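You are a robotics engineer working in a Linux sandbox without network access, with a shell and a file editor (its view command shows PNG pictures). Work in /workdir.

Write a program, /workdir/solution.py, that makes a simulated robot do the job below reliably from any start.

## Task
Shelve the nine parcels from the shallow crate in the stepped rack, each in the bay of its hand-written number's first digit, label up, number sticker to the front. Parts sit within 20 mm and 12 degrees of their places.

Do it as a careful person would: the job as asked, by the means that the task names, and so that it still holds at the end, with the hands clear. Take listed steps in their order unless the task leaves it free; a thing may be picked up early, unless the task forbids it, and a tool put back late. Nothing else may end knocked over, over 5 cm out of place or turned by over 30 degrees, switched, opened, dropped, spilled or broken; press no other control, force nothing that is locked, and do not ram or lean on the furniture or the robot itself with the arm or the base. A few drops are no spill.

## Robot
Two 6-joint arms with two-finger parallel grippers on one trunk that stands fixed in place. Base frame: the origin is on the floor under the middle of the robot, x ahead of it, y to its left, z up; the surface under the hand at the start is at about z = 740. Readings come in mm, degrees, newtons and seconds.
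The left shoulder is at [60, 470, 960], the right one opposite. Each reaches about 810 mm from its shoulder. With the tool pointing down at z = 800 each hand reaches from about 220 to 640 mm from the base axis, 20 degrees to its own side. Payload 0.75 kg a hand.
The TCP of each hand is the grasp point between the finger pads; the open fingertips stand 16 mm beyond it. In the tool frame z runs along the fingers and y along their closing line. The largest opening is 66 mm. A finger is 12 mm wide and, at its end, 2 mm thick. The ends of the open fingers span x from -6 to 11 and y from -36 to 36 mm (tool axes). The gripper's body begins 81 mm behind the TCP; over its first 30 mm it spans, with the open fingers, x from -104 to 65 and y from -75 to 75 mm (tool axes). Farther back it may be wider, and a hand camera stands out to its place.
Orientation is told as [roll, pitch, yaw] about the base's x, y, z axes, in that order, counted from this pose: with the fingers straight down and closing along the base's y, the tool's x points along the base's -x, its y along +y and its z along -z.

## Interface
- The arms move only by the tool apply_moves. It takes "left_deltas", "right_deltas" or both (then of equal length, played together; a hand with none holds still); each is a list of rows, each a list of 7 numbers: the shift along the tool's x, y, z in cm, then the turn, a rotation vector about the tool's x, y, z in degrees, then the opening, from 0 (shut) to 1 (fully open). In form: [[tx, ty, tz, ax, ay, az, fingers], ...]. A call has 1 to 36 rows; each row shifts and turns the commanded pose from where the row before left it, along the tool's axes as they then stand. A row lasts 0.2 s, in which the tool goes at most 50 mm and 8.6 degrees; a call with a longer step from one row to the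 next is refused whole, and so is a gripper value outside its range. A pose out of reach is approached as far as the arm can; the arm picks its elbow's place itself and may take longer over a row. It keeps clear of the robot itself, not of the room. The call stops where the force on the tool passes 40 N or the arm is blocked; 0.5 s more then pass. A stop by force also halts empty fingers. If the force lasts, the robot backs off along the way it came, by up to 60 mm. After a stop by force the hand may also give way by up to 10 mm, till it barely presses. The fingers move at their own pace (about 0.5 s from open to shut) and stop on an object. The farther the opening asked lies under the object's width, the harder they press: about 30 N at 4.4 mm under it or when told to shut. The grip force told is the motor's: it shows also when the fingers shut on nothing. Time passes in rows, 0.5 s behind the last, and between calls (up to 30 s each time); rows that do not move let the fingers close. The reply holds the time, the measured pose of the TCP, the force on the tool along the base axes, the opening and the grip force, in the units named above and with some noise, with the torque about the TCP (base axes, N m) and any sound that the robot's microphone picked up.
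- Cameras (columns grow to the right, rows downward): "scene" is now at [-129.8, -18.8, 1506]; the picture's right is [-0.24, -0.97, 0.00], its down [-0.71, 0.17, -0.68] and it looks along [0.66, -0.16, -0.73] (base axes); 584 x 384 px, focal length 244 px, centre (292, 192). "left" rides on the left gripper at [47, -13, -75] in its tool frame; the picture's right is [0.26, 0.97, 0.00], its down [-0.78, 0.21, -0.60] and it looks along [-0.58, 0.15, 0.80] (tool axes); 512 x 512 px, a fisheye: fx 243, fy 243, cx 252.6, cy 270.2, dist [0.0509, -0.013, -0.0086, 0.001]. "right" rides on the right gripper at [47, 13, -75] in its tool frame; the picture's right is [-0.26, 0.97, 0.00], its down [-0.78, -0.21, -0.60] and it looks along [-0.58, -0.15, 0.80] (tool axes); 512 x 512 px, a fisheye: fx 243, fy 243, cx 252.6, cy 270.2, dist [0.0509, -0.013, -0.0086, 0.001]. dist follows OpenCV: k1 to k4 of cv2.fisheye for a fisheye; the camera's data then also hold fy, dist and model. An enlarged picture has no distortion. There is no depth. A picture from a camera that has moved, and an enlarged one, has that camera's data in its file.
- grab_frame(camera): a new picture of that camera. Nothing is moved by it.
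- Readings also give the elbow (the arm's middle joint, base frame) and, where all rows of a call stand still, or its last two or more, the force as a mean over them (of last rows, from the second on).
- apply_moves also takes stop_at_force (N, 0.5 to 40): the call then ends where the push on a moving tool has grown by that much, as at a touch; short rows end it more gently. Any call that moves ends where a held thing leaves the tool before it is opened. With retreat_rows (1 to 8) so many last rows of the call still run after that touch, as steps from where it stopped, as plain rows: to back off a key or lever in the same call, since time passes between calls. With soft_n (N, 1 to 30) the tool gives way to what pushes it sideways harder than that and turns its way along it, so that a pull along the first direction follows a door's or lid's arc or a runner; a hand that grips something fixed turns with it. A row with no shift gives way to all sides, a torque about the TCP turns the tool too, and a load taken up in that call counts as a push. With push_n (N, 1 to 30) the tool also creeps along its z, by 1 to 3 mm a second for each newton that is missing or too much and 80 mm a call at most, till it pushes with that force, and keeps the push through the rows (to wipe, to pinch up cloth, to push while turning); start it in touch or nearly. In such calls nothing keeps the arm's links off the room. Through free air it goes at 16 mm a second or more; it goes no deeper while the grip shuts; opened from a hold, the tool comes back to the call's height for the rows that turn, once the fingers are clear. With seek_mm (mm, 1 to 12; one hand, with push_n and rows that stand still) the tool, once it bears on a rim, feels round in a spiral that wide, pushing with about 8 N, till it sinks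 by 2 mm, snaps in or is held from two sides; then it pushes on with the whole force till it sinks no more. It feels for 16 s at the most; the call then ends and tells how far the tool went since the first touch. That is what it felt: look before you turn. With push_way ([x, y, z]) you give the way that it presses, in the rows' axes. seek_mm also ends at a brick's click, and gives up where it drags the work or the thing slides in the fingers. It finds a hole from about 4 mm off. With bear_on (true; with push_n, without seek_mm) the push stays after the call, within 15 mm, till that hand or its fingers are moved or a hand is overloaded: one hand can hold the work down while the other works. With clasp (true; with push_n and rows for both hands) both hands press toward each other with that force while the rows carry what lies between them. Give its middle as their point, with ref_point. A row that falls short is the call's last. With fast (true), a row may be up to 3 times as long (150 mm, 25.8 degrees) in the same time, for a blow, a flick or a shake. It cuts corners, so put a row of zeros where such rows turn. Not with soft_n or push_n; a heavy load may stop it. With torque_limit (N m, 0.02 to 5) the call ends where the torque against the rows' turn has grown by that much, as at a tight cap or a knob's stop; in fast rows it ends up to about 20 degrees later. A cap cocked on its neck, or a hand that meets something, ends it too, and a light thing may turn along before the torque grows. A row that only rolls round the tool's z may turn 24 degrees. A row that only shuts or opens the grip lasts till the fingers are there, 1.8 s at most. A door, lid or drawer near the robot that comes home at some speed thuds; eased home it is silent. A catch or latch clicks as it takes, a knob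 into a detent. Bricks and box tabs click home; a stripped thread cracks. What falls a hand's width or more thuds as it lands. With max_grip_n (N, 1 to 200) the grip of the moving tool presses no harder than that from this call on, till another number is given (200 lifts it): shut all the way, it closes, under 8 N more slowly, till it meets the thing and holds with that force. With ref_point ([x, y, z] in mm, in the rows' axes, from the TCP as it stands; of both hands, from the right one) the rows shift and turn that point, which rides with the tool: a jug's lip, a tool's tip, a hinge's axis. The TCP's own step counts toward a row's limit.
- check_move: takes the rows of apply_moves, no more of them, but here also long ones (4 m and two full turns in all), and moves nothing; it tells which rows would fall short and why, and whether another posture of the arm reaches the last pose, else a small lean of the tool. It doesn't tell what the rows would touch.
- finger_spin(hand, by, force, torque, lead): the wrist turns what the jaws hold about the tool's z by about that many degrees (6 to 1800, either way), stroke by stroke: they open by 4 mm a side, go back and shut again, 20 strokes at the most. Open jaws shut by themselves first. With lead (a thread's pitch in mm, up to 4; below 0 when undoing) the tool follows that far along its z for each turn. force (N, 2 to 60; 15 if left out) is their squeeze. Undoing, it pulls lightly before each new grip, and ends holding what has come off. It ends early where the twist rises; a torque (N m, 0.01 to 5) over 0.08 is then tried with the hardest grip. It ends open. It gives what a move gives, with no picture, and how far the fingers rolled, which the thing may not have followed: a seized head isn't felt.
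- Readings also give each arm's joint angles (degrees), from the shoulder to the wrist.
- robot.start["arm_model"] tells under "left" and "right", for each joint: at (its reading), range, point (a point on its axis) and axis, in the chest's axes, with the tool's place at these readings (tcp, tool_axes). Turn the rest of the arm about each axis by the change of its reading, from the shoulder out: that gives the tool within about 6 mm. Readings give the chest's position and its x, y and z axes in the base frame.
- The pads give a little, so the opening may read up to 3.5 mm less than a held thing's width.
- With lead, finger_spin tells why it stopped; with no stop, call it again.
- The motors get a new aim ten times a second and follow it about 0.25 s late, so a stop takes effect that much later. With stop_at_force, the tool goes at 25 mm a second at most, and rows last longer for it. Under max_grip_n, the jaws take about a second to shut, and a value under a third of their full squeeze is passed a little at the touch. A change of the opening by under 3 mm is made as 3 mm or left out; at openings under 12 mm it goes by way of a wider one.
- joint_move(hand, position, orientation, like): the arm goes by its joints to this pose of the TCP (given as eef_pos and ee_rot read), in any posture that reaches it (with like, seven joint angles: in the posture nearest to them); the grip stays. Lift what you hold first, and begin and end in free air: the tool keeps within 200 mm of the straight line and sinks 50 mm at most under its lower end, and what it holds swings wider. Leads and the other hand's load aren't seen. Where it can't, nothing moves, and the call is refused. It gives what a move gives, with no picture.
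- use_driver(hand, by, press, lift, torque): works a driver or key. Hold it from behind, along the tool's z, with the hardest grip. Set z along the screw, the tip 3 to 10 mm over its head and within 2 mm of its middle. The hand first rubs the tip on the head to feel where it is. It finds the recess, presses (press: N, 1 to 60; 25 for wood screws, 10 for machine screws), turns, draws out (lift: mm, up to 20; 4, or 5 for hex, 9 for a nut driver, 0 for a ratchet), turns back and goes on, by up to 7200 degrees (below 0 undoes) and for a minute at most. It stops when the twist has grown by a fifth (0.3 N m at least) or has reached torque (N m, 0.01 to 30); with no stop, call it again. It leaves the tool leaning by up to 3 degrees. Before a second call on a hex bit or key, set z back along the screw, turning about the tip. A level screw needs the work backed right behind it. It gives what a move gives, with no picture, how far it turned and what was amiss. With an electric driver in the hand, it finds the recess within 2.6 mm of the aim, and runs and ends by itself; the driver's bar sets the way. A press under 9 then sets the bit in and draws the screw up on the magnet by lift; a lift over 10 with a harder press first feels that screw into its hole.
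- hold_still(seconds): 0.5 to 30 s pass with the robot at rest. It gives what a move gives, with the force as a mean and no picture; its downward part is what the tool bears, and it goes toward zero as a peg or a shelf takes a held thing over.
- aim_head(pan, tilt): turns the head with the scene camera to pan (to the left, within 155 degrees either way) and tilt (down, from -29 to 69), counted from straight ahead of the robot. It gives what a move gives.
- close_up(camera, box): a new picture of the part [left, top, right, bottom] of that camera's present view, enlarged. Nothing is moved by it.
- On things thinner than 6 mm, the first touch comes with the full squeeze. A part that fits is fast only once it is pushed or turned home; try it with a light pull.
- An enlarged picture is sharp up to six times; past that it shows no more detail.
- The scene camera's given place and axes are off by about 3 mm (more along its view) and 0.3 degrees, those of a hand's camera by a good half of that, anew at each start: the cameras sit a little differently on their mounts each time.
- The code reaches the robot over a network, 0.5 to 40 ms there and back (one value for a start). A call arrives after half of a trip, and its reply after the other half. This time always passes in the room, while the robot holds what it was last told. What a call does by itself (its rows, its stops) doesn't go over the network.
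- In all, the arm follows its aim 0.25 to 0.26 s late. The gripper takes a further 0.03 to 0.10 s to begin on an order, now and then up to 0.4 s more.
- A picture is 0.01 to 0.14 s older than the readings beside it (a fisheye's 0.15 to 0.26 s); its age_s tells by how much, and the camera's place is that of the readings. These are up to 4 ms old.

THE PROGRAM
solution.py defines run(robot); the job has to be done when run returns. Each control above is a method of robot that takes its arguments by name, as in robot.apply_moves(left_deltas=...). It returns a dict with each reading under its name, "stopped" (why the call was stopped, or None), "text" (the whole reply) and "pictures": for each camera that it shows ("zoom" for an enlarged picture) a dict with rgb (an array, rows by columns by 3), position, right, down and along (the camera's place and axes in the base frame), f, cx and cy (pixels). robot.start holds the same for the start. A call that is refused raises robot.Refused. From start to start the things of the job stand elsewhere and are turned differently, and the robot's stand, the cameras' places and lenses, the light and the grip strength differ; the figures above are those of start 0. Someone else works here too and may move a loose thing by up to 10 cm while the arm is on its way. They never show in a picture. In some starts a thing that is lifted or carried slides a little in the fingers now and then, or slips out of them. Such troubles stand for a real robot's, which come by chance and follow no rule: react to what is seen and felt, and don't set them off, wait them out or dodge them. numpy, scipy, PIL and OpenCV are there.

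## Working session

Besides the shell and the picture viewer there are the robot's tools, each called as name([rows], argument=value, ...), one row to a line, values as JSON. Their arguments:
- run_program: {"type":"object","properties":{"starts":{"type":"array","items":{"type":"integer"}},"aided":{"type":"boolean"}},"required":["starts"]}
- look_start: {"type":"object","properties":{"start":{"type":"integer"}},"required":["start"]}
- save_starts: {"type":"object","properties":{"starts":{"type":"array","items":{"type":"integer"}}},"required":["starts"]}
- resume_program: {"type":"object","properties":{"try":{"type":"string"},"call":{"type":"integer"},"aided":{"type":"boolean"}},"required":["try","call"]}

Start 0 reads:
clock: 0.0
left_eef_pos: [275.8, 84.8, 1054.4]
left_ee_rot: [0.8, 0.4, -0.2]
left_force: [0.1, 0.0, -0.7]
left_moment: [0.01, -0.04, 0.01]
left_finger_gap: 65.9
left_grip_force: 0.1
left_joint angles: [60.7, 17.3, 0.0, 67.8, 0.0, 95.8, 60.5]
left_elbow: [130.8, 342.2, 1228.8]
right_eef_pos: [317.8, -153.4, 1026.9]
right_ee_rot: [-0.7, 0.6, 0.3]
right_force: [1.2, -0.2, -0.3]
right_moment: [-0.04, 0.03, 0.01]
right_finger_gap: 65.9
right_grip_force: 0.0
right_joint angles: [50.9, 10.2, 0.0, 83.2, 0.0, 87.5, 50.6]
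right_elbow: [131.0, -382.9, 1244.9]
chest position: [0.1, -0.0, 960.2]
chest axes: [[1.0, 0.0, 0.0], [0.0, 1.0, 0.0], [0.0, 0.0, 1.0]]
head pan, tilt: [-13.7, 47.2]
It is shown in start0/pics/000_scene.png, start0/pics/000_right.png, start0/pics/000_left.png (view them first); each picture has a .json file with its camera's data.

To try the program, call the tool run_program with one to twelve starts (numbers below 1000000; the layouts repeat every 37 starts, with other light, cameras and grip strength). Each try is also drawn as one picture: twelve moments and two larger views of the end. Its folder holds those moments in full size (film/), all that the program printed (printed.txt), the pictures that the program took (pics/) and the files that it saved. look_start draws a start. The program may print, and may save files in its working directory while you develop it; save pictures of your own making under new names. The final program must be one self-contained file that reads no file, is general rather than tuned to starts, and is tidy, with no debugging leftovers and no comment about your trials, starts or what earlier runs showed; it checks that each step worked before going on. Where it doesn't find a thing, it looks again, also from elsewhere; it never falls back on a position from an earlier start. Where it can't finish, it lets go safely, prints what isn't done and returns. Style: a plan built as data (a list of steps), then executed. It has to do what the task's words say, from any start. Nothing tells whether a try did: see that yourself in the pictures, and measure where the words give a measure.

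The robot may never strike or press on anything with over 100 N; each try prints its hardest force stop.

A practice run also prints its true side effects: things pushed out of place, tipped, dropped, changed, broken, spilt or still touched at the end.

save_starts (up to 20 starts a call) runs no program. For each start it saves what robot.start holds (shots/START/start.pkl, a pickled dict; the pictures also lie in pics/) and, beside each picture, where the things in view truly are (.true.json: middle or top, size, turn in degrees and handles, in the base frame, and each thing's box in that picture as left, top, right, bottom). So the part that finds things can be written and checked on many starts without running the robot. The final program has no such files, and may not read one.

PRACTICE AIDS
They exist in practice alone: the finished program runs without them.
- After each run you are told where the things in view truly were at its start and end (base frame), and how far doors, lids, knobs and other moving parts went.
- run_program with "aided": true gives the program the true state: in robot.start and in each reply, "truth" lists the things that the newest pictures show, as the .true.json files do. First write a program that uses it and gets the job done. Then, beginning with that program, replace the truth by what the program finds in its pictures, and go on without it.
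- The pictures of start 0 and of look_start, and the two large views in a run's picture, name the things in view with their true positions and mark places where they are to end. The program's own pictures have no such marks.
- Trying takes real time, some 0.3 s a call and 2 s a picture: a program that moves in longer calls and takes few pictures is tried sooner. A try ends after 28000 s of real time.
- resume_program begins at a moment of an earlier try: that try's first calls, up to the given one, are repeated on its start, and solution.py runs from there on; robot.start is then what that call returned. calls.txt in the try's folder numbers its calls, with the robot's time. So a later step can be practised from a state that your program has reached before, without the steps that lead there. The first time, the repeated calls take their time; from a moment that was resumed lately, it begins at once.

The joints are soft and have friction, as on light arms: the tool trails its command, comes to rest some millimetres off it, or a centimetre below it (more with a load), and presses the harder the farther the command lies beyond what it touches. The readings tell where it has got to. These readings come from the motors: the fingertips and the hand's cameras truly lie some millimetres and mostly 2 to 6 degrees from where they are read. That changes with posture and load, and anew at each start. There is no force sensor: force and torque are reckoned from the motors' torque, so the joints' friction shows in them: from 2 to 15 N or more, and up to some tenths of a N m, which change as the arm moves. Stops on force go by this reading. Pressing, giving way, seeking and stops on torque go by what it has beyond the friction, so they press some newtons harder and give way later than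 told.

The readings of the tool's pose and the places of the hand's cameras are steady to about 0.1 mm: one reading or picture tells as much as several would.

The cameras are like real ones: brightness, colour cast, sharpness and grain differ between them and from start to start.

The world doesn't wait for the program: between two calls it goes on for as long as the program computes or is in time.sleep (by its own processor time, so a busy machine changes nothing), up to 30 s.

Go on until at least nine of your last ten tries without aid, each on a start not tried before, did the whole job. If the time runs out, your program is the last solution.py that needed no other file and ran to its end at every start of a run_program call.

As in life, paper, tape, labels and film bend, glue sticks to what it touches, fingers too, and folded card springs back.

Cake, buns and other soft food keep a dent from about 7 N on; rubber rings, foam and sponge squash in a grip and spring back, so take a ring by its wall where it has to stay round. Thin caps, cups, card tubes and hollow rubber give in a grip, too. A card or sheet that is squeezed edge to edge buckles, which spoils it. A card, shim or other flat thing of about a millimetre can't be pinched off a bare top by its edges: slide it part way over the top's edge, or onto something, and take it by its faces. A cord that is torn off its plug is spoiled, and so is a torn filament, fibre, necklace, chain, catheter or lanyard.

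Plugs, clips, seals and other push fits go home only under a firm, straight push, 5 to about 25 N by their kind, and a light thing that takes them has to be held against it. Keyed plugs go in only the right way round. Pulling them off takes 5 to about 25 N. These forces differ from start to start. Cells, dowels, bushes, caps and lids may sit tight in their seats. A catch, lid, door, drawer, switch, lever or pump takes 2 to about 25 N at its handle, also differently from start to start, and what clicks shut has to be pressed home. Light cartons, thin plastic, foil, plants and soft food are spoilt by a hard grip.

```bash
cd /workdir; ls -laR . | head -50; cat start0/pics/*.json; nproc; python3 -c "import cv2, scipy, numpy; print(cv2.__version__, scipy.__version__, numpy.__version__)"; pip list 2>/dev/null
```

```text
.:
total 16
drwxr-xr-x  4 agent agent 4096 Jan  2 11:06 .
drwxr-xr-x 22 root  root  4096 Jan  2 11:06 ..
drwxr-xr-x  2 agent agent 4096 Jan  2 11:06 pics
drwxr-xr-x  3 agent agent 4096 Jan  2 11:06 start0

./pics:
total 8
drwxr-xr-x 2 agent agent 4096 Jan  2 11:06 .
drwxr-xr-x 4 agent agent 4096 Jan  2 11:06 ..

./start0:
total 12
drwxr-xr-x 3 agent agent 4096 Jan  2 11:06 .
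drwxr-xr-x 4 agent agent 4096 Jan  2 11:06 ..
drwxr-xr-x 2 agent agent 4096 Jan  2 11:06 pics

./start0/pics:
total 948
drwxr-xr-x 2 agent agent   4096 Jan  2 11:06 .
drwxr-xr-x 3 agent agent   4096 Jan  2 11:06 ..
-rw-r--r-- 1 agent agent    269 Jan  1  1970 000_left.json
-rw-r--r-- 1 agent agent 328734 Jan  1  1970 000_left.png
-rw-r--r-- 1 agent agent    274 Jan  1  1970 000_right.json
-rw-r--r-- 1 agent agent 330692 Jan  1  1970 000_right.png
-rw-r--r-- 1 agent agent    197 Jan  1  1970 000_scene.json
-rw-r--r-- 1 agent agent 285418 Jan  1  1970 000_scene.png
{"position": [229.0, 70.5, 1129.9], "right": [-0.2522, 0.9676, 0.0138], "down": [0.7813, 0.1951, 0.5929], "along": [0.571, 0.1602, -0.8052], "f": 243.0, "cx": 252.6, "cy": 270.2, "fy": 243.0, "dist": [0.0509, -0.013, -0.0086, 0.001], "model": "fisheye", "age_s": 0.158}{"position": [272.3, -139.9, 1101.7], "right": [0.2517, 0.9676, -0.0159], "down": [0.7824, -0.1938, 0.5918], "along": [0.5696, -0.1614, -0.8059], "f": 243.0, "cx": 252.6, "cy": 270.2, "fy": 243.0, "dist": [0.0509, -0.013, -0.0086, 0.001], "model": "fisheye", "age_s": 0.194}{"position": [-129.8, -18.8, 1506.0], "right": [-0.236, -0.9717, 0.0], "down": [-0.7128, 0.1731, -0.6796], "along": [0.6604, -0.1604, -0.7336], "f": 244.1, "cx": 292.0, "cy": 192.0, "age_s": 0.018}2
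4.12.0 1.16.1 2.3.5
```

View /workdir/start0/pics/000_scene.png

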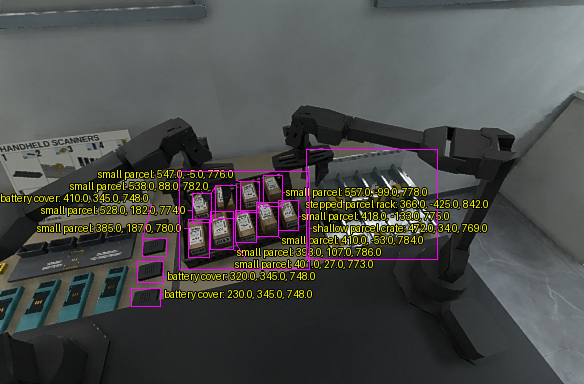

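View /workdir/start0/pics/000_right.png

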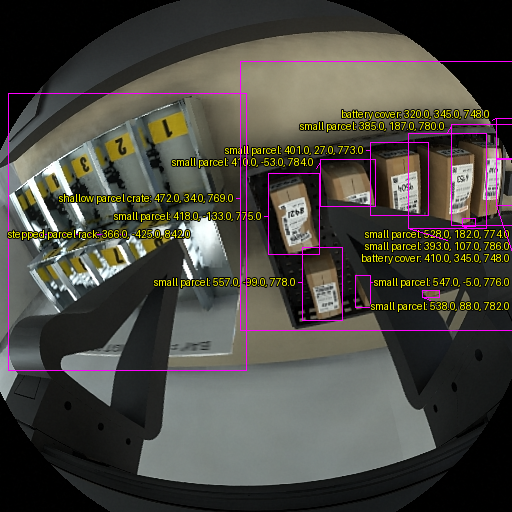

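View /workdir/start0/pics/000_left.png

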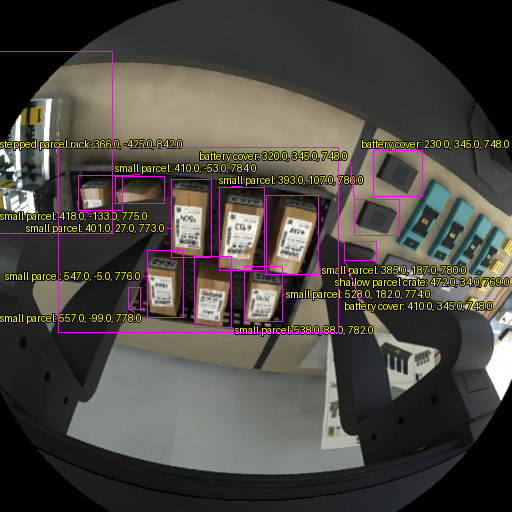

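save_starts(starts=[0,1,2,3,4,5,6,7,8,9,10,11,12,13,14,15,16,17,18,19])

```text
shots/0: start.pkl, pics/000_scene.true.json, pics/000_right.true.json, pics/000_left.true.json
shots/1: start.pkl, pics/000_scene.true.json, pics/000_right.true.json, pics/000_left.true.json
shots/2: start.pkl, pics/000_scene.true.json, pics/000_right.true.json, pics/000_left.true.json
shots/3: start.pkl, pics/000_scene.true.json, pics/000_right.true.json, pics/000_left.true.json
shots/4: start.pkl, pics/000_scene.true.json, pics/000_right.true.json, pics/000_left.true.json
shots/5: start.pkl, pics/000_scene.true.json, pics/000_right.true.json, pics/000_left.true.json
shots/6: start.pkl, pics/000_scene.true.json, pics/000_right.true.json, pics/000_left.true.json
shots/7: start.pkl, pics/000_scene.true.json, pics/000_right.true.json, pics/000_left.true.json
shots/8: start.pkl, pics/000_scene.true.json, pics/000_right.true.json, pics/000_left.true.json
shots/9: start.pkl, pics/000_scene.true.json, pics/000_right.true.json, pics/000_left.true.json
shots/10: start.pkl, pics/000_scene.true.json, pics/000_right.true.json, pics/000_left.true.json
shots/11: start.pkl, pics/000_scene.true.json, pics/000_right.true.json, pics/000_left.true.json
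shots/12: start.pkl, pics/000_scene.true.json, pics/000_right.true.json, pics/000_left.true.json
shots/13: start.pkl, pics/000_scene.true.json, pics/000_right.true.json, pics/000_left.true.json
shots/14: start.pkl, pics/000_scene.true.json, pics/000_right.true.json, pics/000_left.true.json
shots/15: start.pkl, pics/000_scene.true.json, pics/000_right.true.json, pics/000_left.true.json
shots/16: start.pkl, pics/000_scene.true.json, pics/000_right.true.json, pics/000_left.true.json
shots/17: start.pkl, pics/000_scene.true.json, pics/000_right.true.json, pics/000_left.true.json
shots/18: start.pkl, pics/000_scene.true.json, pics/000_right.true.json, pics/000_left.true.json
shots/19: start.pkl, pics/000_scene.true.json, pics/000_right.true.json, pics/000_left.true.json
```

look_start(start=1)

```text
clock: 0.0
left_eef_pos: [276.3, 82.7, 1068.4]
left_ee_rot: [0.8, 0.6, -0.2]
left_force: [0.4, 0.1, -0.2]
left_moment: [-0.05, -0.03, 0.01]
left_finger_gap: 66.1
left_grip_force: 0.1
left_joint angles: [60.8, 18.2, 0.0, 63.8, 0.1, 99.0, 60.5]
left_elbow: [133.0, 338.8, 1225.9]
right_eef_pos: [322.9, -142.5, 1054.5]
right_ee_rot: [-0.7, 0.6, 0.3]
right_force: [-0.9, 0.2, -1.2]
right_moment: [-0.01, -0.06, 0.03]
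right_finger_gap: 66.1
right_grip_force: 0.0
right_joint angles: [51.2, 12.6, 0.0, 74.6, 0.1, 93.8, 50.9]
right_elbow: [137.1, -374.1, 1239.9]
chest position: [-0.1, -0.0, 959.9]
chest axes: [[1.0, -0.0002, 0.0], [0.0002, 1.0, 0.0], [0.0, 0.0, 1.0]]
head pan, tilt: [-8.3, 53.7]
pictures: runs/002_start1/pics/000_scene.png, runs/002_start1/pics/000_right.png, runs/002_start1/pics/000_left.png
```

```bash
cd /workdir; ls shots/0 shots/0/pics; cat shots/0/pics/000_scene.true.json; echo; python3 -c "
import pickle
d=pickle.load(open('shots/0/start.pkl','rb'))
for k,v in d.items():
    if k=='pictures':
        for c,p in v.items(): print(c,{a:(b if a!='rgb' else b.shape) for a,b in p.items()})
    else: print(k,v)
"
```

```text
shots/0:
pics
start.pkl

shots/0/pics:
000_left.json
000_left.png
000_left.true.json
000_right.json
000_right.png
000_right.true.json
000_scene.json
000_scene.png
000_scene.true.json
{"time_s": 0.0, "things": [{"name": "small parcel", "centre": [547.0, -5.0, 776.0], "size": [54.0, 111.0, 61.0], "yaw": -86.0, "tilt": 0, "foot_top_z": [745.0, 806.0], "box": [240, 181, 259, 212]}, {"name": "small parcel", "centre": [410.0, -53.0, 784.0], "size": [49.0, 103.0, 77.0], "yaw": 97.0, "tilt": 0, "foot_top_z": [745.0, 822.0], "box": [256, 202, 278, 236]}, {"name": "small parcel", "centre": [528.0, 182.0, 774.0], "size": [55.0, 99.0, 57.0], "yaw": -84.0, "tilt": 0, "foot_top_z": [745.0, 802.0], "box": [192, 193, 211, 222]}, {"name": "small parcel", "centre": [385.0, 187.0, 780.0], "size": [51.0, 113.0, 69.0], "yaw": -86.0, "tilt": 0, "foot_top_z": [745.0, 814.0], "box": [188, 219, 209, 257]}, {"name": "small parcel", "centre": [557.0, -99.0, 778.0], "size": [47.0, 107.0, 65.0], "yaw": 97.0, "tilt": 0, "foot_top_z": [745.0, 810.0], "box": [263, 175, 282, 206]},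 {"name": "small parcel", "centre": [393.0, 107.0, 786.0], "size": [53.0, 105.0, 81.0], "yaw": -84.0, "tilt": 0, "foot_top_z": [745.0, 826.0], "box": [210, 211, 233, 249]}, {"name": "small parcel", "centre": [538.0, 88.0, 782.0], "size": [55.0, 114.0, 73.0], "yaw": 94.0, "tilt": 0, "foot_top_z": [745.0, 818.0], "box": [215, 185, 236, 218]}, {"name": "small parcel", "centre": [418.0, -133.0, 775.0], "size": [49.0, 97.0, 59.0], "yaw": -83.0, "tilt": 0, "foot_top_z": [745.0, 804.0], "box": [278, 200, 298, 230]}, {"name": "small parcel", "centre": [401.0, 27.0, 773.0], "size": [52.0, 109.0, 55.0], "yaw": -84.0, "tilt": 0, "foot_top_z": [745.0, 800.0], "box": [235, 210, 256, 242]}, {"name": "stepped parcel rack", "centre": [366.0, -425.0, 842.0], "size": [394.0, 271.0, 205.0], "yaw": -90.0, "tilt": 0, "foot_top_z": [740.0, 945.0], "box": [306, 149, 437, 259]}, {"name": "shallow parcel crate", "centre": [472.0, 34.0, 769.0], "size": [428.0, 308.0, 58.0], "yaw": -84.0, "tilt": 0, "foot_top_z": [740.0, 798.0], "box": [179, 171, 309, 269]}, {"name": "battery cover", "centre": [320.0, 345.0, 748.0], "size": [47.0, 67.0, 17.0], "yaw": 3.0, "tilt": 0, "foot_top_z": [740.0, 757.0], "box": [137, 261, 163, 282]}, {"name": "battery cover", "centre": [230.0, 345.0, 748.0], "size": [47.0, 67.0, 17.0], "yaw": -3.0, "tilt": 0, "foot_top_z": [740.0, 757.0], "box": [131, 288, 160, 306]}, {"name": "battery cover", "centre": [410.0, 345.0, 748.0], "size": [47.0, 67.0, 17.0], "yaw": 1.0, "tilt": 0, "foot_top_z": [740.0, 757.0], "box": [142, 238, 166, 256]}]}
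stopped None
text clock: 0.0
left_eef_pos: [275.8, 84.8, 1054.4]
left_ee_rot: [0.8, 0.4, -0.2]
left_force: [0.1, 0.0, -0.7]
left_moment: [0.01, -0.04, 0.01]
left_finger_gap: 65.9
left_grip_force: 0.1
left_joint angles: [60.7, 17.3, 0.0, 67.8, 0.0, 95.8, 60.5]
left_elbow: [130.8, 342.2, 1228.8]
right_eef_pos: [317.8, -153.4, 1026.9]
right_ee_rot: [-0.7, 0.6, 0.3]
right_force: [1.2, -0.2, -0.3]
right_moment: [-0.04, 0.03, 0.01]
right_finger_gap: 65.9
right_grip_force: 0.0
right_joint angles: [50.9, 10.2, 0.0, 83.2, 0.0, 87.5, 50.6]
right_elbow: [131.0, -382.9, 1244.9]
chest position: [0.1, -0.0, 960.2]
chest axes: [[1.0, 0.0, 0.0], [0.0, 1.0, 0.0], [0.0, 0.0, 1.0]]
head pan, tilt: [-13.7, 47.2]
clock 0.0
left_eef_pos [275.8, 84.8, 1054.4]
left_ee_rot [0.8, 0.4, -0.2]
left_force [0.1, 0.0, -0.7]
left_moment [0.01, -0.04, 0.01]
left_finger_gap 65.9
left_grip_force 0.1
left_joint angles [60.7, 17.3, 0.0, 67.8, 0.0, 95.8, 60.5]
left_elbow [130.8, 342.2, 1228.8]
right_eef_pos [317.8, -153.4, 1026.9]
right_ee_rot [-0.7, 0.6, 0.3]
right_force [1.2, -0.2, -0.3]
right_moment [-0.04, 0.03, 0.01]
right_finger_gap 65.9
right_grip_force 0.0
right_joint angles [50.9, 10.2, 0.0, 83.2, 0.0, 87.5, 50.6]
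right_elbow [131.0, -382.9, 1244.9]
chest position [0.1, -0.0, 960.2]
chest axes [[1.0, 0.0, 0.0], [0.0, 1.0, 0.0], [0.0, 0.0, 1.0]]
head pan, tilt [-13.7, 47.2]
scene {'position': array([-129.8,  -18.8, 1506. ]), 'right': array([-0.236 , -0.9717,  0.    ]), 'down': array([-0.7128,  0.1731, -0.6796]), 'along': array([ 0.6604, -0.1604, -0.7336]), 'f': 244.1, 'cx': 292.0, 'cy': 192.0, 'age_s': 0.018, 'rgb': (384, 584, 3)}
right {'position': array([ 272.3, -139.9, 1101.7]), 'right': array([ 0.2517,  0.9676, -0.0159]), 'down': array([ 0.7824, -0.1938,  0.5918]), 'along': array([ 0.5696, -0.1614, -0.8059]), 'f': 243.0, 'cx': 252.6, 'cy': 270.2, 'fy': 243.0, 'dist': array([ 0.0509, -0.013 , -0.0086,  0.001 ]), 'model': 'fisheye', 'age_s': 0.194, 'rgb': (512, 512, 3)}
left {'position': array([ 229. ,   70.5, 1129.9]), 'right': array([-0.2522,  0.9676,  0.0138]), 'down': array([0.7813, 0.1951, 0.5929]), 'along': array([ 0.571 ,  0.1602, -0.8052]), 'f': 243.0, 'cx': 252.6, 'cy': 270.2, 'fy': 243.0, 'dist': array([ 0.0509, -0.013 , -0.0086,  0.001 ]), 'model': 'fisheye', 'age_s': 0.158, 'rgb': (512, 512, 3)}
arm_model {'left': {'at': [60.73, 17.33, 0.0, 67.82, 0.02, 95.82, 60.48], 'range': [[-175.0, 175.0], [-104.0, 70.0], [0.0, 0.0], [2.0, 178.0], [-175.0, 175.0], [-105.0, 126.0], [-175.0, 175.0]], 'point': [[60.0, 470.0, -48.1], [60.0, 470.0, 0.0], [60.0, 470.0, 0.0], [131.5, 342.5, 268.6], [228.9, 168.6, 285.6], [277.6, 81.7, 294.0], [276.7, 83.2, 189.3]], 'axis': [[0.0, 0.0, -1.0], [0.8723, 0.4889, 0.0], [0.0, 0.0, 0.0], [0.8723, 0.4889, 0.0], [-0.4872, 0.8692, -0.0846], [0.8723, 0.4889, -0.0004], [0.0086, -0.0145, 0.9999]], 'slides': [False, False, False, False, False, False, False], 'tcp': [276.0, 84.6, 94.3], 'tool_axes': [[-1.0, 0.0035, 0.0078], [0.0036, 0.9999, 0.0145], [-0.0078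, 0.0145, -0.9999]]}, 'right': {'at': [50.86, 10.22, 0.0, 83.24, 0.05, 87.46, 50.55], 'range': [[-175.0, 175.0], [-104.0, 70.0], [0.0, 0.0], [2.0, 178.0], [-175.0, 175.0], [-105.0, 126.0], [-175.0, 175.0]], 'point': [[60.0, -470.0, -48.0], [60.0, -470.0, 0.0], [60.0, -470.0, 0.0], [130.6, -383.3, 284.7], [256.6, -228.4, 272.6], [319.6, -151.0, 266.6], [318.5, -152.3, 161.8]], 'axis': [[0.0, 0.0, 1.0], [-0.7756, 0.6313, 0.0], [0.0, 0.0, 0.0], [-0.7756, 0.6313, 0.0], [0.6301, 0.7742, -0.0604], [-0.7755, 0.6313, 0.0008], [-0.0107, -0.0119, -0.9999]], 'slides': [False, False, False, False, False, False, False], 'tcp': [317.6, -153.4, 66.8], 'tool_axes': [[-0.9999, -0.0044, 0.01], [-0.0046, 0.9999, -0.0119], [-0.0099, -0.0119, -0.9999]]}}
```

View /workdir/runs/002_start1/pics/000_scene.png

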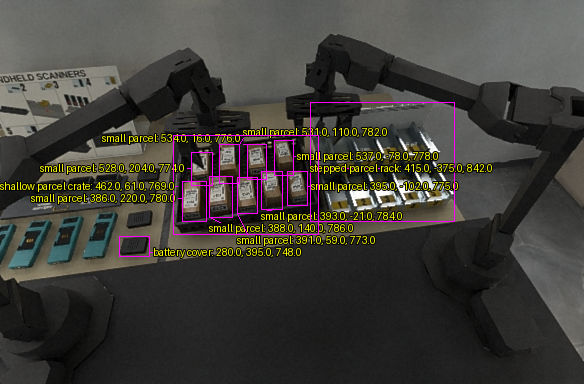

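save_starts(starts=[20,21,22,23,24,25,26,27,28,29,30,31,32,33,34,35,36,37,38,39])

```text
shots/20: start.pkl, pics/000_scene.true.json, pics/000_right.true.json, pics/000_left.true.json
shots/21: start.pkl, pics/000_scene.true.json, pics/000_right.true.json, pics/000_left.true.json
shots/22: start.pkl, pics/000_scene.true.json, pics/000_right.true.json, pics/000_left.true.json
shots/23: start.pkl, pics/000_scene.true.json, pics/000_right.true.json, pics/000_left.true.json
shots/24: start.pkl, pics/000_scene.true.json, pics/000_right.true.json, pics/000_left.true.json
shots/25: start.pkl, pics/000_scene.true.json, pics/000_right.true.json, pics/000_left.true.json
shots/26: start.pkl, pics/000_scene.true.json, pics/000_right.true.json, pics/000_left.true.json
shots/27: start.pkl, pics/000_scene.true.json, pics/000_right.true.json, pics/000_left.true.json
shots/28: start.pkl, pics/000_scene.true.json, pics/000_right.true.json, pics/000_left.true.json
shots/29: start.pkl, pics/000_scene.true.json, pics/000_right.true.json, pics/000_left.true.json
shots/30: start.pkl, pics/000_scene.true.json, pics/000_right.true.json, pics/000_left.true.json
shots/31: start.pkl, pics/000_scene.true.json, pics/000_right.true.json, pics/000_left.true.json
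shots/32: start.pkl, pics/000_scene.true.json, pics/000_right.true.json, pics/000_left.true.json
shots/33: start.pkl, pics/000_scene.true.json, pics/000_right.true.json, pics/000_left.true.json
shots/34: start.pkl, pics/000_scene.true.json, pics/000_right.true.json, pics/000_left.true.json
shots/35: start.pkl, pics/000_scene.true.json, pics/000_right.true.json, pics/000_left.true.json
shots/36: start.pkl, pics/000_scene.true.json, pics/000_right.true.json, pics/000_left.true.json
shots/37: start.pkl, pics/000_scene.true.json, pics/000_right.true.json, pics/000_left.true.json
shots/38: start.pkl, pics/000_scene.true.json, pics/000_right.true.json, pics/000_left.true.json
shots/39: start.pkl, pics/000_scene.true.json, pics/000_right.true.json, pics/000_left.true.json
```

```bash
cd /workdir; python3 -c "
import json,pickle,glob
for s in range(40):
    try: t=json.load(open(f'shots/{s}/pics/000_scene.true.json'))['things']
    except: continue
    d=pickle.load(open(f'shots/{s}/start.pkl','rb'))
    r=[x for x in t if 'rack' in x['name']][0]; c=[x for x in t if 'crate' in x['name']][0]
    print(s,'rack',r['centre'],r['size'],r['yaw'],'crate',c['centre'],c['size'],c['yaw'],d['chest position'],d['head pan, tilt'],d['scene']['position'],d['scene']['f'], set(x['name'] for x in t)-{'small parcel','stepped parcel rack','shallow parcel crate'})
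for s in range(4):
    t=json.load(open(f'shots/{s}/pics/000_scene.true.json'))['things']
    for x in t:
        if x['name']=='small parcel': print(s,x['centre'],x['size'],x['yaw'])
"
```

```text
Traceback (most recent call last):
  File "<string>", line 8, in <module>
    print(s,'rack',r['centre'],r['size'],r['yaw'],'crate',c['centre'],c['size'],c['yaw'],d['chest position'],d['head pan, tilt'],d['scene']['position'],d['scene']['f'], set(x['name'] for x in t)-{'small parcel','stepped parcel rack','shallow parcel crate'})
                                                                                                                                 ~^^^^^^^^^
KeyError: 'scene'
```

```bash
cd /workdir; python3 -c "
import json,pickle,glob
for s in range(40):
    try: t=json.load(open(f'shots/{s}/pics/000_scene.true.json'))['things']
    except: continue
    d=pickle.load(open(f'shots/{s}/start.pkl','rb'))
    r=[x for x in t if 'rack' in x['name']][0]; c=[x for x in t if 'crate' in x['name']][0]
    print(s,'rack',r['centre'],r['size'],r['yaw'],'crate',c['centre'],c['yaw'],d['chest position'],d['head pan, tilt'],d['pictures']['scene']['position'],d['pictures']['scene']['f'], set(x['name'] for x in t)-{'small parcel','stepped parcel rack','shallow parcel crate'})
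for s in range(4):
    t=json.load(open(f'shots/{s}/pics/000_scene.true.json'))['things']
    for x in t:
        if x['name']=='small parcel': print(s,x['centre'],x['size'],x['yaw'])
"
```

```text
0 rack [366.0, -425.0, 842.0] [394.0, 271.0, 205.0] -90.0 crate [472.0, 34.0, 769.0] -84.0 [0.1, -0.0, 960.2] [-13.7, 47.2] [-129.8  -18.8 1506. ] 244.1 {'battery cover'}
1 rack [415.0, -375.0, 842.0] [394.0, 271.0, 205.0] -90.0 crate [462.0, 61.0, 769.0] -88.0 [-0.1, -0.0, 959.9] [-8.3, 53.7] [-134.3  -10.5 1497.3] 276.6 {'battery cover'}
2 rack [366.0, -375.0, 842.0] [394.0, 271.0, 205.0] -90.0 crate [426.0, 97.0, 769.0] -102.0 [0.1, -0.0, 960.0] [-4.5, 56.5] [-136.6   -5.5 1493.7] 227.5 {'battery cover'}
3 rack [465.0, -225.0, 842.0] [394.0, 271.0, 205.0] -90.0 crate [446.0, 258.0, 769.0] -92.0 [0.1, -0.1, 960.1] [-3.4, 61.9] [-142.7   -3.8 1487.3] 252.5 {'battery cover', 'handheld scanner'}
4 rack [465.0, -425.0, 842.0] [394.0, 271.0, 205.0] -90.0 crate [485.0, 19.0, 769.0] -91.0 [-0.0, -0.1, 959.9] [-7.3, 55.4] [-135.9   -9.1 1495. ] 239.5 {'battery cover'}
5 rack [365.0, -275.0, 842.0] [394.0, 271.0, 205.0] -90.0 crate [377.0, 177.0, 769.0] -86.0 [0.2, 0.0, 960.2] [6.4, 45.9] [-127.     9.  1507.7] 242.4 set()
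6 rack [415.0, -275.0, 842.0] [394.0, 271.0, 205.0] -90.0 crate [428.0, 183.0, 769.0] -92.0 [0.0, 0.0, 960.1] [19.1, 49.8] [-134.1   25.2 1502.4] 219.7 set()
7 rack [416.0, -325.0, 842.0] [394.0, 271.0, 205.0] -90.0 crate [428.0, 132.0, 769.0] -89.0 [0.1, 0.1, 960.0] [10.5, 45.3] [-127.3   14.9 1508.7] 223.5 {'battery cover'}
8 rack [366.0, -375.0, 842.0] [394.0, 271.0, 205.0] -90.0 crate [419.0, 84.0, 769.0] -95.0 [0.1, 0.0, 960.0] [-4.9, 64.0] [-145.3   -5.3 1485.1] 224.7 {'battery cover'}
9 rack [366.0, -325.0, 842.0] [394.0, 271.0, 205.0] -90.0 crate [383.0, 128.0, 769.0] -91.0 [0.1, -0.0, 960.0] [3.6, 56.4] [-136.5    4.4 1493.9] 237.3 {'battery cover', 'handheld scanner'}
10 rack [366.0, -325.0, 842.0] [394.0, 271.0, 205.0] -90.0 crate [468.0, 125.0, 769.0] -82.0 [0.2, 0.0, 960.0] [5.8, 46.5] [-127.4    8.1 1506.8] 242.2 {'battery cover'}
11 rack [416.0, -375.0, 842.0] [394.0, 271.0, 205.0] -90.0 crate [437.0, 84.0, 769.0] -82.0 [0.1, -0.1, 960.0] [-7.9, 58.3] [-139.1   -9.4 1491.6] 261.4 {'battery cover'}
12 rack [466.0, -375.0, 842.0] [394.0, 271.0, 205.0] -90.0 crate [484.0, 63.0, 769.0] -90.0 [0.0, -0.1, 960.0] [-9.0, 60.0] [-141.1  -10.5 1489.6] 261.0 {'battery cover'}
13 rack [416.0, -375.0, 842.0] [394.0, 271.0, 205.0] -90.0 crate [427.0, 69.0, 769.0] -96.0 [0.0, -0.1, 959.9] [-6.6, 58.6] [-139.2   -7.9 1491.2] 263.6 {'battery cover'}
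14 rack [416.0, -425.0, 842.0] [394.0, 271.0, 205.0] -90.0 crate [405.0, 53.0, 769.0] -92.0 [-0.0, 0.2, 959.9] [-2.5, 50.4] [-130.4   -3.3 1501.5] 244.6 {'battery cover'}
15 rack [415.0, -325.0, 842.0] [394.0, 271.0, 205.0] -90.0 crate [413.0, 141.0, 769.0] -81.0 [0.2, -0.1, 960.0] [-11.5, 58.3] [-139.8  -13.7 1491.6] 289.8 set()
16 rack [365.0, -275.0, 842.0] [394.0, 271.0, 205.0] -90.0 crate [464.0, 179.0, 769.0] -92.0 [-0.1, -0.1, 960.0] [16.6, 43.9] [-128.2   23.5 1510.6] 256.1 {'battery cover'}
17 rack [365.0, -275.0, 842.0] [394.0, 271.0, 205.0] -90.0 crate [464.0, 191.0, 769.0] -99.0 [-0.0, -0.0, 959.8] [-5.1, 54.6] [-134.7   -6.4 1496.2] 242.1 {'battery cover'}
18 rack [466.0, -225.0, 842.0] [394.0, 271.0, 205.0] -90.0 crate [563.0, 255.0, 769.0] -91.0 [-0.3, -0.2, 960.1] [10.7, 41.5] [-124.5   15.5 1514.1] 260.0 {'battery cover'}
19 rack [366.0, -375.0, 842.0] [394.0, 271.0, 205.0] -90.0 crate [424.0, 94.0, 769.0] -87.0 [-0.3, 0.2, 960.1] [0.3, 47.8] [-1.2800e+02  5.0000e-01  1.5051e+03] 286.3 {'battery cover'}
20 rack [416.0, -325.0, 842.0] [394.0, 271.0, 205.0] -90.0 crate [425.0, 127.0, 769.0] -100.0 [-0.1, 0.1, 960.0] [-7.6, 60.6] [-141.6   -8.6 1488.9] 290.8 {'battery cover'}
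21 rack [366.0, -375.0, 842.0] [394.0, 271.0, 205.0] -90.0 crate [475.0, 99.0, 769.0] -96.0 [0.1, -0.0, 960.1] [-5.3, 50.6] [-130.9   -7.1 1501.3] 242.2 {'battery cover'}
22 rack [366.0, -375.0, 842.0] [394.0, 271.0, 205.0] -90.0 crate [467.0, 91.0, 769.0] -101.0 [-0.1, 0.2, 959.9] [-12.5, 54.0] [-135.6  -15.8 1496.9] 222.6 {'battery cover'}
23 rack [515.0, -225.0, 842.0] [394.0, 271.0, 205.0] -90.0 crate [506.0, 230.0, 769.0] -85.0 [-0.0, -0.1, 960.1] [-4.2, 59.8] [-140.3   -4.8 1489.7] 234.4 {'battery cover'}
24 rack [366.0, -375.0, 842.0] [394.0, 271.0, 205.0] -90.0 crate [392.0, 104.0, 769.0] -98.0 [0.0, 0.1, 960.0] [-7.1, 60.2] [-141.1   -8.3 1489.3] 228.9 {'battery cover', 'handheld scanner'}
25 rack [365.0, -375.0, 842.0] [394.0, 271.0, 205.0] -90.0 crate [430.0, 93.0, 769.0] -74.0 [0.0, -0.1, 960.0] [-7.7, 48.4] [-129.2  -10.4 1504.3] 232.3 {'battery cover'}
26 rack [415.0, -325.0, 842.0] [394.0, 271.0, 205.0] -90.0 crate [401.0, 124.0, 769.0] -85.0 [0.1, -0.1, 960.1] [7.1, 51.1] [-131.7    9.5 1500.6] 224.9 {'battery cover', 'handheld scanner'}
27 rack [466.0, -325.0, 842.0] [394.0, 271.0, 205.0] -90.0 crate [450.0, 107.0, 769.0] -91.0 [-0.1, 0.2, 960.1] [9.7, 53.0] [-133.9   12.5 1498.1] 219.3 {'battery cover'}
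28 rack [466.0, -225.0, 842.0] [394.0, 271.0, 205.0] -90.0 crate [524.0, 244.0, 769.0] -93.0 [0.0, -0.0, 960.0] [1.9, 51.1] [-131.1    2.5 1500.6] 224.3 {'battery cover'}
29 rack [366.0, -225.0, 842.0] [394.0, 271.0, 205.0] -90.0 crate [397.0, 244.0, 769.0] -102.0 [-0.1, 0.1, 960.2] [21.7, 61.4] [-146.5   24.  1488. ] 264.2 {'battery cover'}
30 rack [416.0, -275.0, 842.0] [394.0, 271.0, 205.0] -90.0 crate [412.0, 203.0, 769.0] -87.0 [-0.1, -0.0, 960.2] [14.5, 52.3] [-134.5   18.8 1499. ] 262.4 {'battery cover'}
31 rack [465.0, -225.0, 842.0] [394.0, 271.0, 205.0] -90.0 crate [560.0, 241.0, 769.0] -95.0 [-0.1, -0.0, 959.9] [17.0, 55.8] [-138.8   20.9 1494.6] 228.1 {'battery cover'}
32 rack [415.0, -325.0, 842.0] [394.0, 271.0, 205.0] -90.0 crate [388.0, 144.0, 769.0] -92.0 [0.0, 0.0, 960.0] [-4.1, 43.6] [-124.8   -5.9 1511.1] 239.0 {'battery cover'}
33 rack [365.0, -275.0, 842.0] [394.0, 271.0, 205.0] -90.0 crate [379.0, 174.0, 769.0] -88.0 [-0.1, 0.1, 960.0] [0.4, 50.7] [-1.3070e+02  6.0000e-01  1.5011e+03] 299.5 {'battery cover'}
34 rack [366.0, -375.0, 842.0] [394.0, 271.0, 205.0] -90.0 crate [468.0, 100.0, 769.0] -78.0 [-0.1, -0.0, 960.1] [-9.9, 52.8] [-133.8  -12.7 1498.4] 251.6 {'battery cover'}
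35 rack [366.0, -325.0, 842.0] [394.0, 271.0, 205.0] -90.0 crate [390.0, 114.0, 769.0] -94.0 [-0.1, 0.0, 959.9] [5.5, 47.6] [-128.3    7.6 1505.3] 268.7 {'battery cover'}
36 rack [416.0, -325.0, 842.0] [394.0, 271.0, 205.0] -90.0 crate [461.0, 131.0, 769.0] -102.0 [-0.1, -0.1, 959.9] [-5.1, 60.9] [-141.6   -5.9 1488.5] 233.2 {'battery cover'}
37 rack [366.0, -425.0, 842.0] [394.0, 271.0, 205.0] -90.0 crate [472.0, 34.0, 769.0] -84.0 [-0.1, -0.1, 959.9] [-14.1, 45.7] [-128.8  -19.6 1508. ] 247.1 {'battery cover'}
38 rack [416.0, -375.0, 842.0] [394.0, 271.0, 205.0] -90.0 crate [462.0, 61.0, 769.0] -88.0 [0.0, 0.1, 960.0] [-9.7, 45.4] [-127.2  -13.7 1508.5] 285.6 {'battery cover'}
39 rack [366.0, -375.0, 842.0] [394.0, 271.0, 205.0] -90.0 crate [426.0, 97.0, 769.0] -102.0 [0.0, -0.0, 960.0] [6.5, 51.3] [-131.8    8.6 1500.4] 269.9 {'battery cover'}
0 [547.0, -5.0, 776.0] [54.0, 111.0, 61.0] -86.0
0 [410.0, -53.0, 784.0] [49.0, 103.0, 77.0] 97.0
0 [528.0, 182.0, 774.0] [55.0, 99.0, 57.0] -84.0
0 [385.0, 187.0, 780.0] [51.0, 113.0, 69.0] -86.0
0 [557.0, -99.0, 778.0] [47.0, 107.0, 65.0] 97.0
0 [393.0, 107.0, 786.0] [53.0, 105.0, 81.0] -84.0
0 [538.0, 88.0, 782.0] [55.0, 114.0, 73.0] 94.0
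0 [418.0, -133.0, 775.0] [49.0, 97.0, 59.0] -83.0
0 [401.0, 27.0, 773.0] [52.0, 109.0, 55.0] -84.0
1 [534.0, 16.0, 776.0] [54.0, 111.0, 61.0] -90.0
1 [393.0, -21.0, 784.0] [49.0, 103.0, 77.0] 93.0
1 [528.0, 204.0, 774.0] [55.0, 99.0, 57.0] -88.0
1 [386.0, 220.0, 780.0] [51.0, 113.0, 69.0] -90.0
1 [537.0, -78.0, 778.0] [47.0, 107.0, 65.0] 93.0
1 [388.0, 140.0, 786.0] [53.0, 105.0, 81.0] -88.0
1 [531.0, 110.0, 782.0] [55.0, 114.0, 73.0] 90.0
1 [395.0, -102.0, 775.0] [49.0, 97.0, 59.0] -87.0
1 [391.0, 59.0, 773.0] [52.0, 109.0, 55.0] -88.0
2 [486.0, 36.0, 776.0] [54.0, 111.0, 61.0] -104.0
2 [340.0, 33.0, 784.0] [49.0, 103.0, 77.0] 79.0
2 [525.0, 220.0, 774.0] [55.0, 99.0, 57.0] -102.0
2 [391.0, 269.0, 780.0] [51.0, 113.0, 69.0] -104.0
2 [466.0, -56.0, 778.0] [47.0, 107.0, 65.0] 79.0
2 [374.0, 191.0, 786.0] [53.0, 105.0, 81.0] -102.0
2 [505.0, 128.0, 782.0] [55.0, 114.0, 73.0] 76.0
2 [323.0, -45.0, 775.0] [49.0, 97.0, 59.0] -101.0
2 [357.0, 112.0, 773.0] [52.0, 109.0, 55.0] -102.0
3 [515.0, 209.0, 776.0] [54.0, 111.0, 61.0] -94.0
3 [372.0, 180.0, 784.0] [49.0, 103.0, 77.0] 89.0
3 [522.0, 397.0, 774.0] [55.0, 99.0, 57.0] -92.0
3 [381.0, 422.0, 780.0] [51.0, 113.0, 69.0] -94.0
3 [512.0, 115.0, 778.0] [47.0, 107.0, 65.0] 89.0
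3 [378.0, 341.0, 786.0] [53.0, 105.0, 81.0] -92.0
3 [519.0, 303.0, 782.0] [55.0, 114.0, 73.0] 86.0
3 [369.0, 100.0, 775.0] [49.0, 97.0, 59.0] -91.0
3 [375.0, 261.0, 773.0] [52.0, 109.0, 55.0] -92.0
```

```bash
cd /workdir; cat > solution.py <<'EOF'
import numpy as np, pickle
from PIL import Image
def run(robot):
    r=robot.aim_head(pan=-35,tilt=50)
    print(r['text'])
    print(r.keys())
    r=robot.grab_frame(camera='scene')
    print(r['text'])
    r=robot.close_up(camera='scene',box=[192,120,392,260])
    print(r['text'])
    print({k:(v if k!='rgb' else v.shape) for k,v in r['pictures']['zoom'].items()})
    r=robot.close_up(camera='scene',box=[242,150,342,220])
    print({k:(v if k!='rgb' else v.shape) for k,v in r['pictures']['zoom'].items()})
    r=robot.aim_head(pan=5,tilt=50)
    r=robot.close_up(camera='scene',box=[212,140,372,260])
    r=robot.close_up(camera='scene',box=[242,150,342,220])
    r=robot.close_up(camera='left',box=[130,160,340,340])
    print({k:(v if k!='rgb' else v.shape) for k,v in r['pictures']['zoom'].items()})
    r=robot.close_up(camera='left',box=[215,180,285,270])
    print({k:(v if k!='rgb' else v.shape) for k,v in r['pictures']['zoom'].items()})
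    r=robot.close_up(camera='right',box=[0,90,250,360])
    print({k:(v if k!='rgb' else v.shape) for k,v in r['pictures']['zoom'].items()})
EOF
```

```text
(no output)
```

run_program(starts=[0], aided=true)

```text
start 0: the program ran to its end; ended at 3 s after 10 calls; force stops 0; side effects: none; picture: runs/004_start0/film.png
truly, at the start (base frame, mm): small parcel middle [547.0, -5.0, 776.0], turned -86.0 degrees; small parcel middle [410.0, -53.0, 784.0], turned 97.0 degrees; small parcel middle [528.0, 182.0, 774.0], turned -84.0 degrees; small parcel middle [385.0, 187.0, 780.0], turned -86.0 degrees; small parcel middle [557.0, -99.0, 778.0], turned 97.0 degrees; small parcel middle [393.0, 107.0, 786.0], turned -84.0 degrees; small parcel middle [538.0, 88.0, 782.0], turned 94.0 degrees; small parcel middle [418.0, -133.0, 775.0], turned -83.0 degrees; small parcel middle [401.0, 27.0, 773.0], turned -84.0 degrees; stepped parcel rack middle [366.0, -425.0, 842.0], turned -90.0 degrees; shallow parcel crate middle [472.0, 34.0, 769.0], turned -84.0 degrees; battery cover middle [320.0, 345.0, 748.0], turned 3.0 degrees; battery cover middle [230.0, 345.0, 748.0], turned -3.0 degrees; battery cover middle [410.0, 345.0, 748.0], turned 1.0 degrees
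truly, at the end (base frame, mm): small parcel middle [547.0, -5.0, 776.0], turned -86.0 degrees; small parcel middle [410.0, -53.0, 784.0], turned 97.0 degrees; small parcel middle [528.0, 182.0, 774.0], turned -84.0 degrees; small parcel middle [385.0, 187.0, 780.0], turned -86.0 degrees; small parcel middle [557.0, -99.0, 778.0], turned 97.0 degrees; small parcel middle [393.0, 107.0, 786.0], turned -84.0 degrees; small parcel middle [538.0, 88.0, 782.0], turned 94.0 degrees; small parcel middle [418.0, -133.0, 775.0], turned -83.0 degrees; small parcel middle [401.0, 27.0, 773.0], turned -84.0 degrees; stepped parcel rack middle [366.0, -425.0, 842.0], turned -90.0 degrees; shallow parcel crate middle [472.0, 34.0, 769.0], turned -84.0 degrees; battery cover middle [320.0, 345.0, 748.0], turned 3.0 degrees; battery cover middle [230.0, 345.0, 748.0], turned -3.0 degrees; battery cover middle [410.0, 345.0, 748.0], turned 1.0 degrees
clock: 1.3
left_eef_pos: [276.0, 84.5, 1054.4]
left_ee_rot: [0.7, 0.4, -0.2]
left_force: [0.6, -0.5, -1.4]
left_moment: [-0.09, -0.03, 0.03]
left_finger_gap: 65.9
left_grip_force: 0.2
left_joint angles: [60.7, 17.3, 0.0, 67.8, 0.0, 95.7, 60.5]
left_elbow: [130.8, 342.2, 1228.8]
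right_eef_pos: [317.8, -153.4, 1026.9]
right_ee_rot: [-0.7, 0.6, 0.3]
right_force: [2.0, -0.2, 0.8]
right_moment: [-0.06, 0.04, -0.05]
right_finger_gap: 65.9
right_grip_force: 0.0
right_joint angles: [50.9, 10.2, 0.0, 83.2, 0.0, 87.5, 50.6]
right_elbow: [131.0, -382.9, 1244.9]
chest position: [0.1, -0.0, 960.2]
chest axes: [[1.0, 0.0, 0.0], [0.0, 1.0, 0.0], [0.0, 0.0, 1.0]]
head pan, tilt: [-35.0, 49.9]
dict_keys(['stopped', 'text', 'clock', 'left_eef_pos', 'left_ee_rot', 'left_force', 'left_moment', 'left_finger_gap', 'left_grip_force', 'left_joint angles', 'left_elbow', 'right_eef_pos', 'right_ee_rot', 'right_force', 'right_moment', 'right_finger_gap', 'right_grip_force', 'right_joint angles', 'right_elbow', 'chest position', 'chest axes', 'head pan, tilt', 'truth', 'pictures'])
taken
2.74 times; it has an f, cx and cy of its own
{'position': array([-143.9,  -44.2, 1502.2]), 'right': array([-0.5733, -0.8193,  0.    ]), 'down': array([-0.6271,  0.4388, -0.6435]), 'along': array([ 0.5273, -0.3689, -0.7654]), 'f': 669.6, 'cx': 292.0, 'cy': 197.5, 'age_s': 0.023, 'rgb': (384, 584, 3)}
{'position': array([-143.9,  -44.2, 1502.2]), 'right': array([-0.5733, -0.8193,  0.    ]), 'down': array([-0.6271,  0.4388, -0.6435]), 'along': array([ 0.5273, -0.369 , -0.7654]), 'f': 1339.3, 'cx': 292.0, 'cy': 230.4, 'age_s': 0.033, 'rgb': (384, 584, 3)}
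{'position': array([ 229.1,   70.3, 1129.9]), 'right': array([-0.2522,  0.9676,  0.012 ]), 'down': array([0.7807, 0.1961, 0.5933]), 'along': array([ 0.5718,  0.1589, -0.8049]), 'f': 521.0, 'cx': 304.1, 'cy': 309.5, 'age_s': 0.176, 'rgb': (512, 512, 3)}
{'position': array([ 229.1,   70.3, 1129.9]), 'right': array([-0.2522,  0.9676,  0.012 ]), 'down': array([0.7807, 0.1961, 0.5933]), 'along': array([ 0.5718,  0.1589, -0.8049]), 'f': 1318.6, 'cx': 270.9, 'cy': 513.2, 'age_s': 0.162, 'rgb': (512, 512, 3)}
{'position': array([ 272.3, -139.9, 1101.7]), 'right': array([ 0.2517,  0.9676, -0.0159]), 'down': array([ 0.7824, -0.1937,  0.5918]), 'along': array([ 0.5696, -0.1615, -0.8059]), 'f': 185.6, 'cx': 397.9, 'cy': 397.9, 'age_s': 0.175, 'rgb': (512, 512, 3)}
```

```bash
cd /workdir; ls -R runs/004_start0; cat runs/004_start0/calls.txt; cat runs/004_start0/pics/*zoom*.true.json | head -c 3000
```

```text
runs/004_start0:
calls.txt
film
film.png
pics
printed.txt
solution.py

runs/004_start0/film:
00_0s.png
01_0s.png
02_0s.png
03_1s.png
04_1s.png
05_1s.png
06_1s.png
07_1s.png
08_1s.png
09_3s.png
10_3s.png
11_3s.png

runs/004_start0/pics:
000_left.json
000_left.png
000_right.json
000_right.png
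000_scene.json
000_scene.png
002_scene.json
002_scene.png
003_zoom.json
003_zoom.png
004_zoom.json
004_zoom.png
006_zoom.json
006_zoom.png
007_zoom.json
007_zoom.png
008_zoom.json
008_zoom.png
009_zoom.json
009_zoom.png
010_zoom.json
010_zoom.png
1 1.3 s aim_head
2 1.3 s grab_frame
3 1.3 s close_up
4 1.3 s close_up
5 2.8 s aim_head
6 2.8 s close_up
7 2.8 s close_up
8 2.8 s close_up
9 2.9 s close_up
10 2.9 s close_upcat: 'runs/004_start0/pics/*zoom*.true.json': No such file or directory
```

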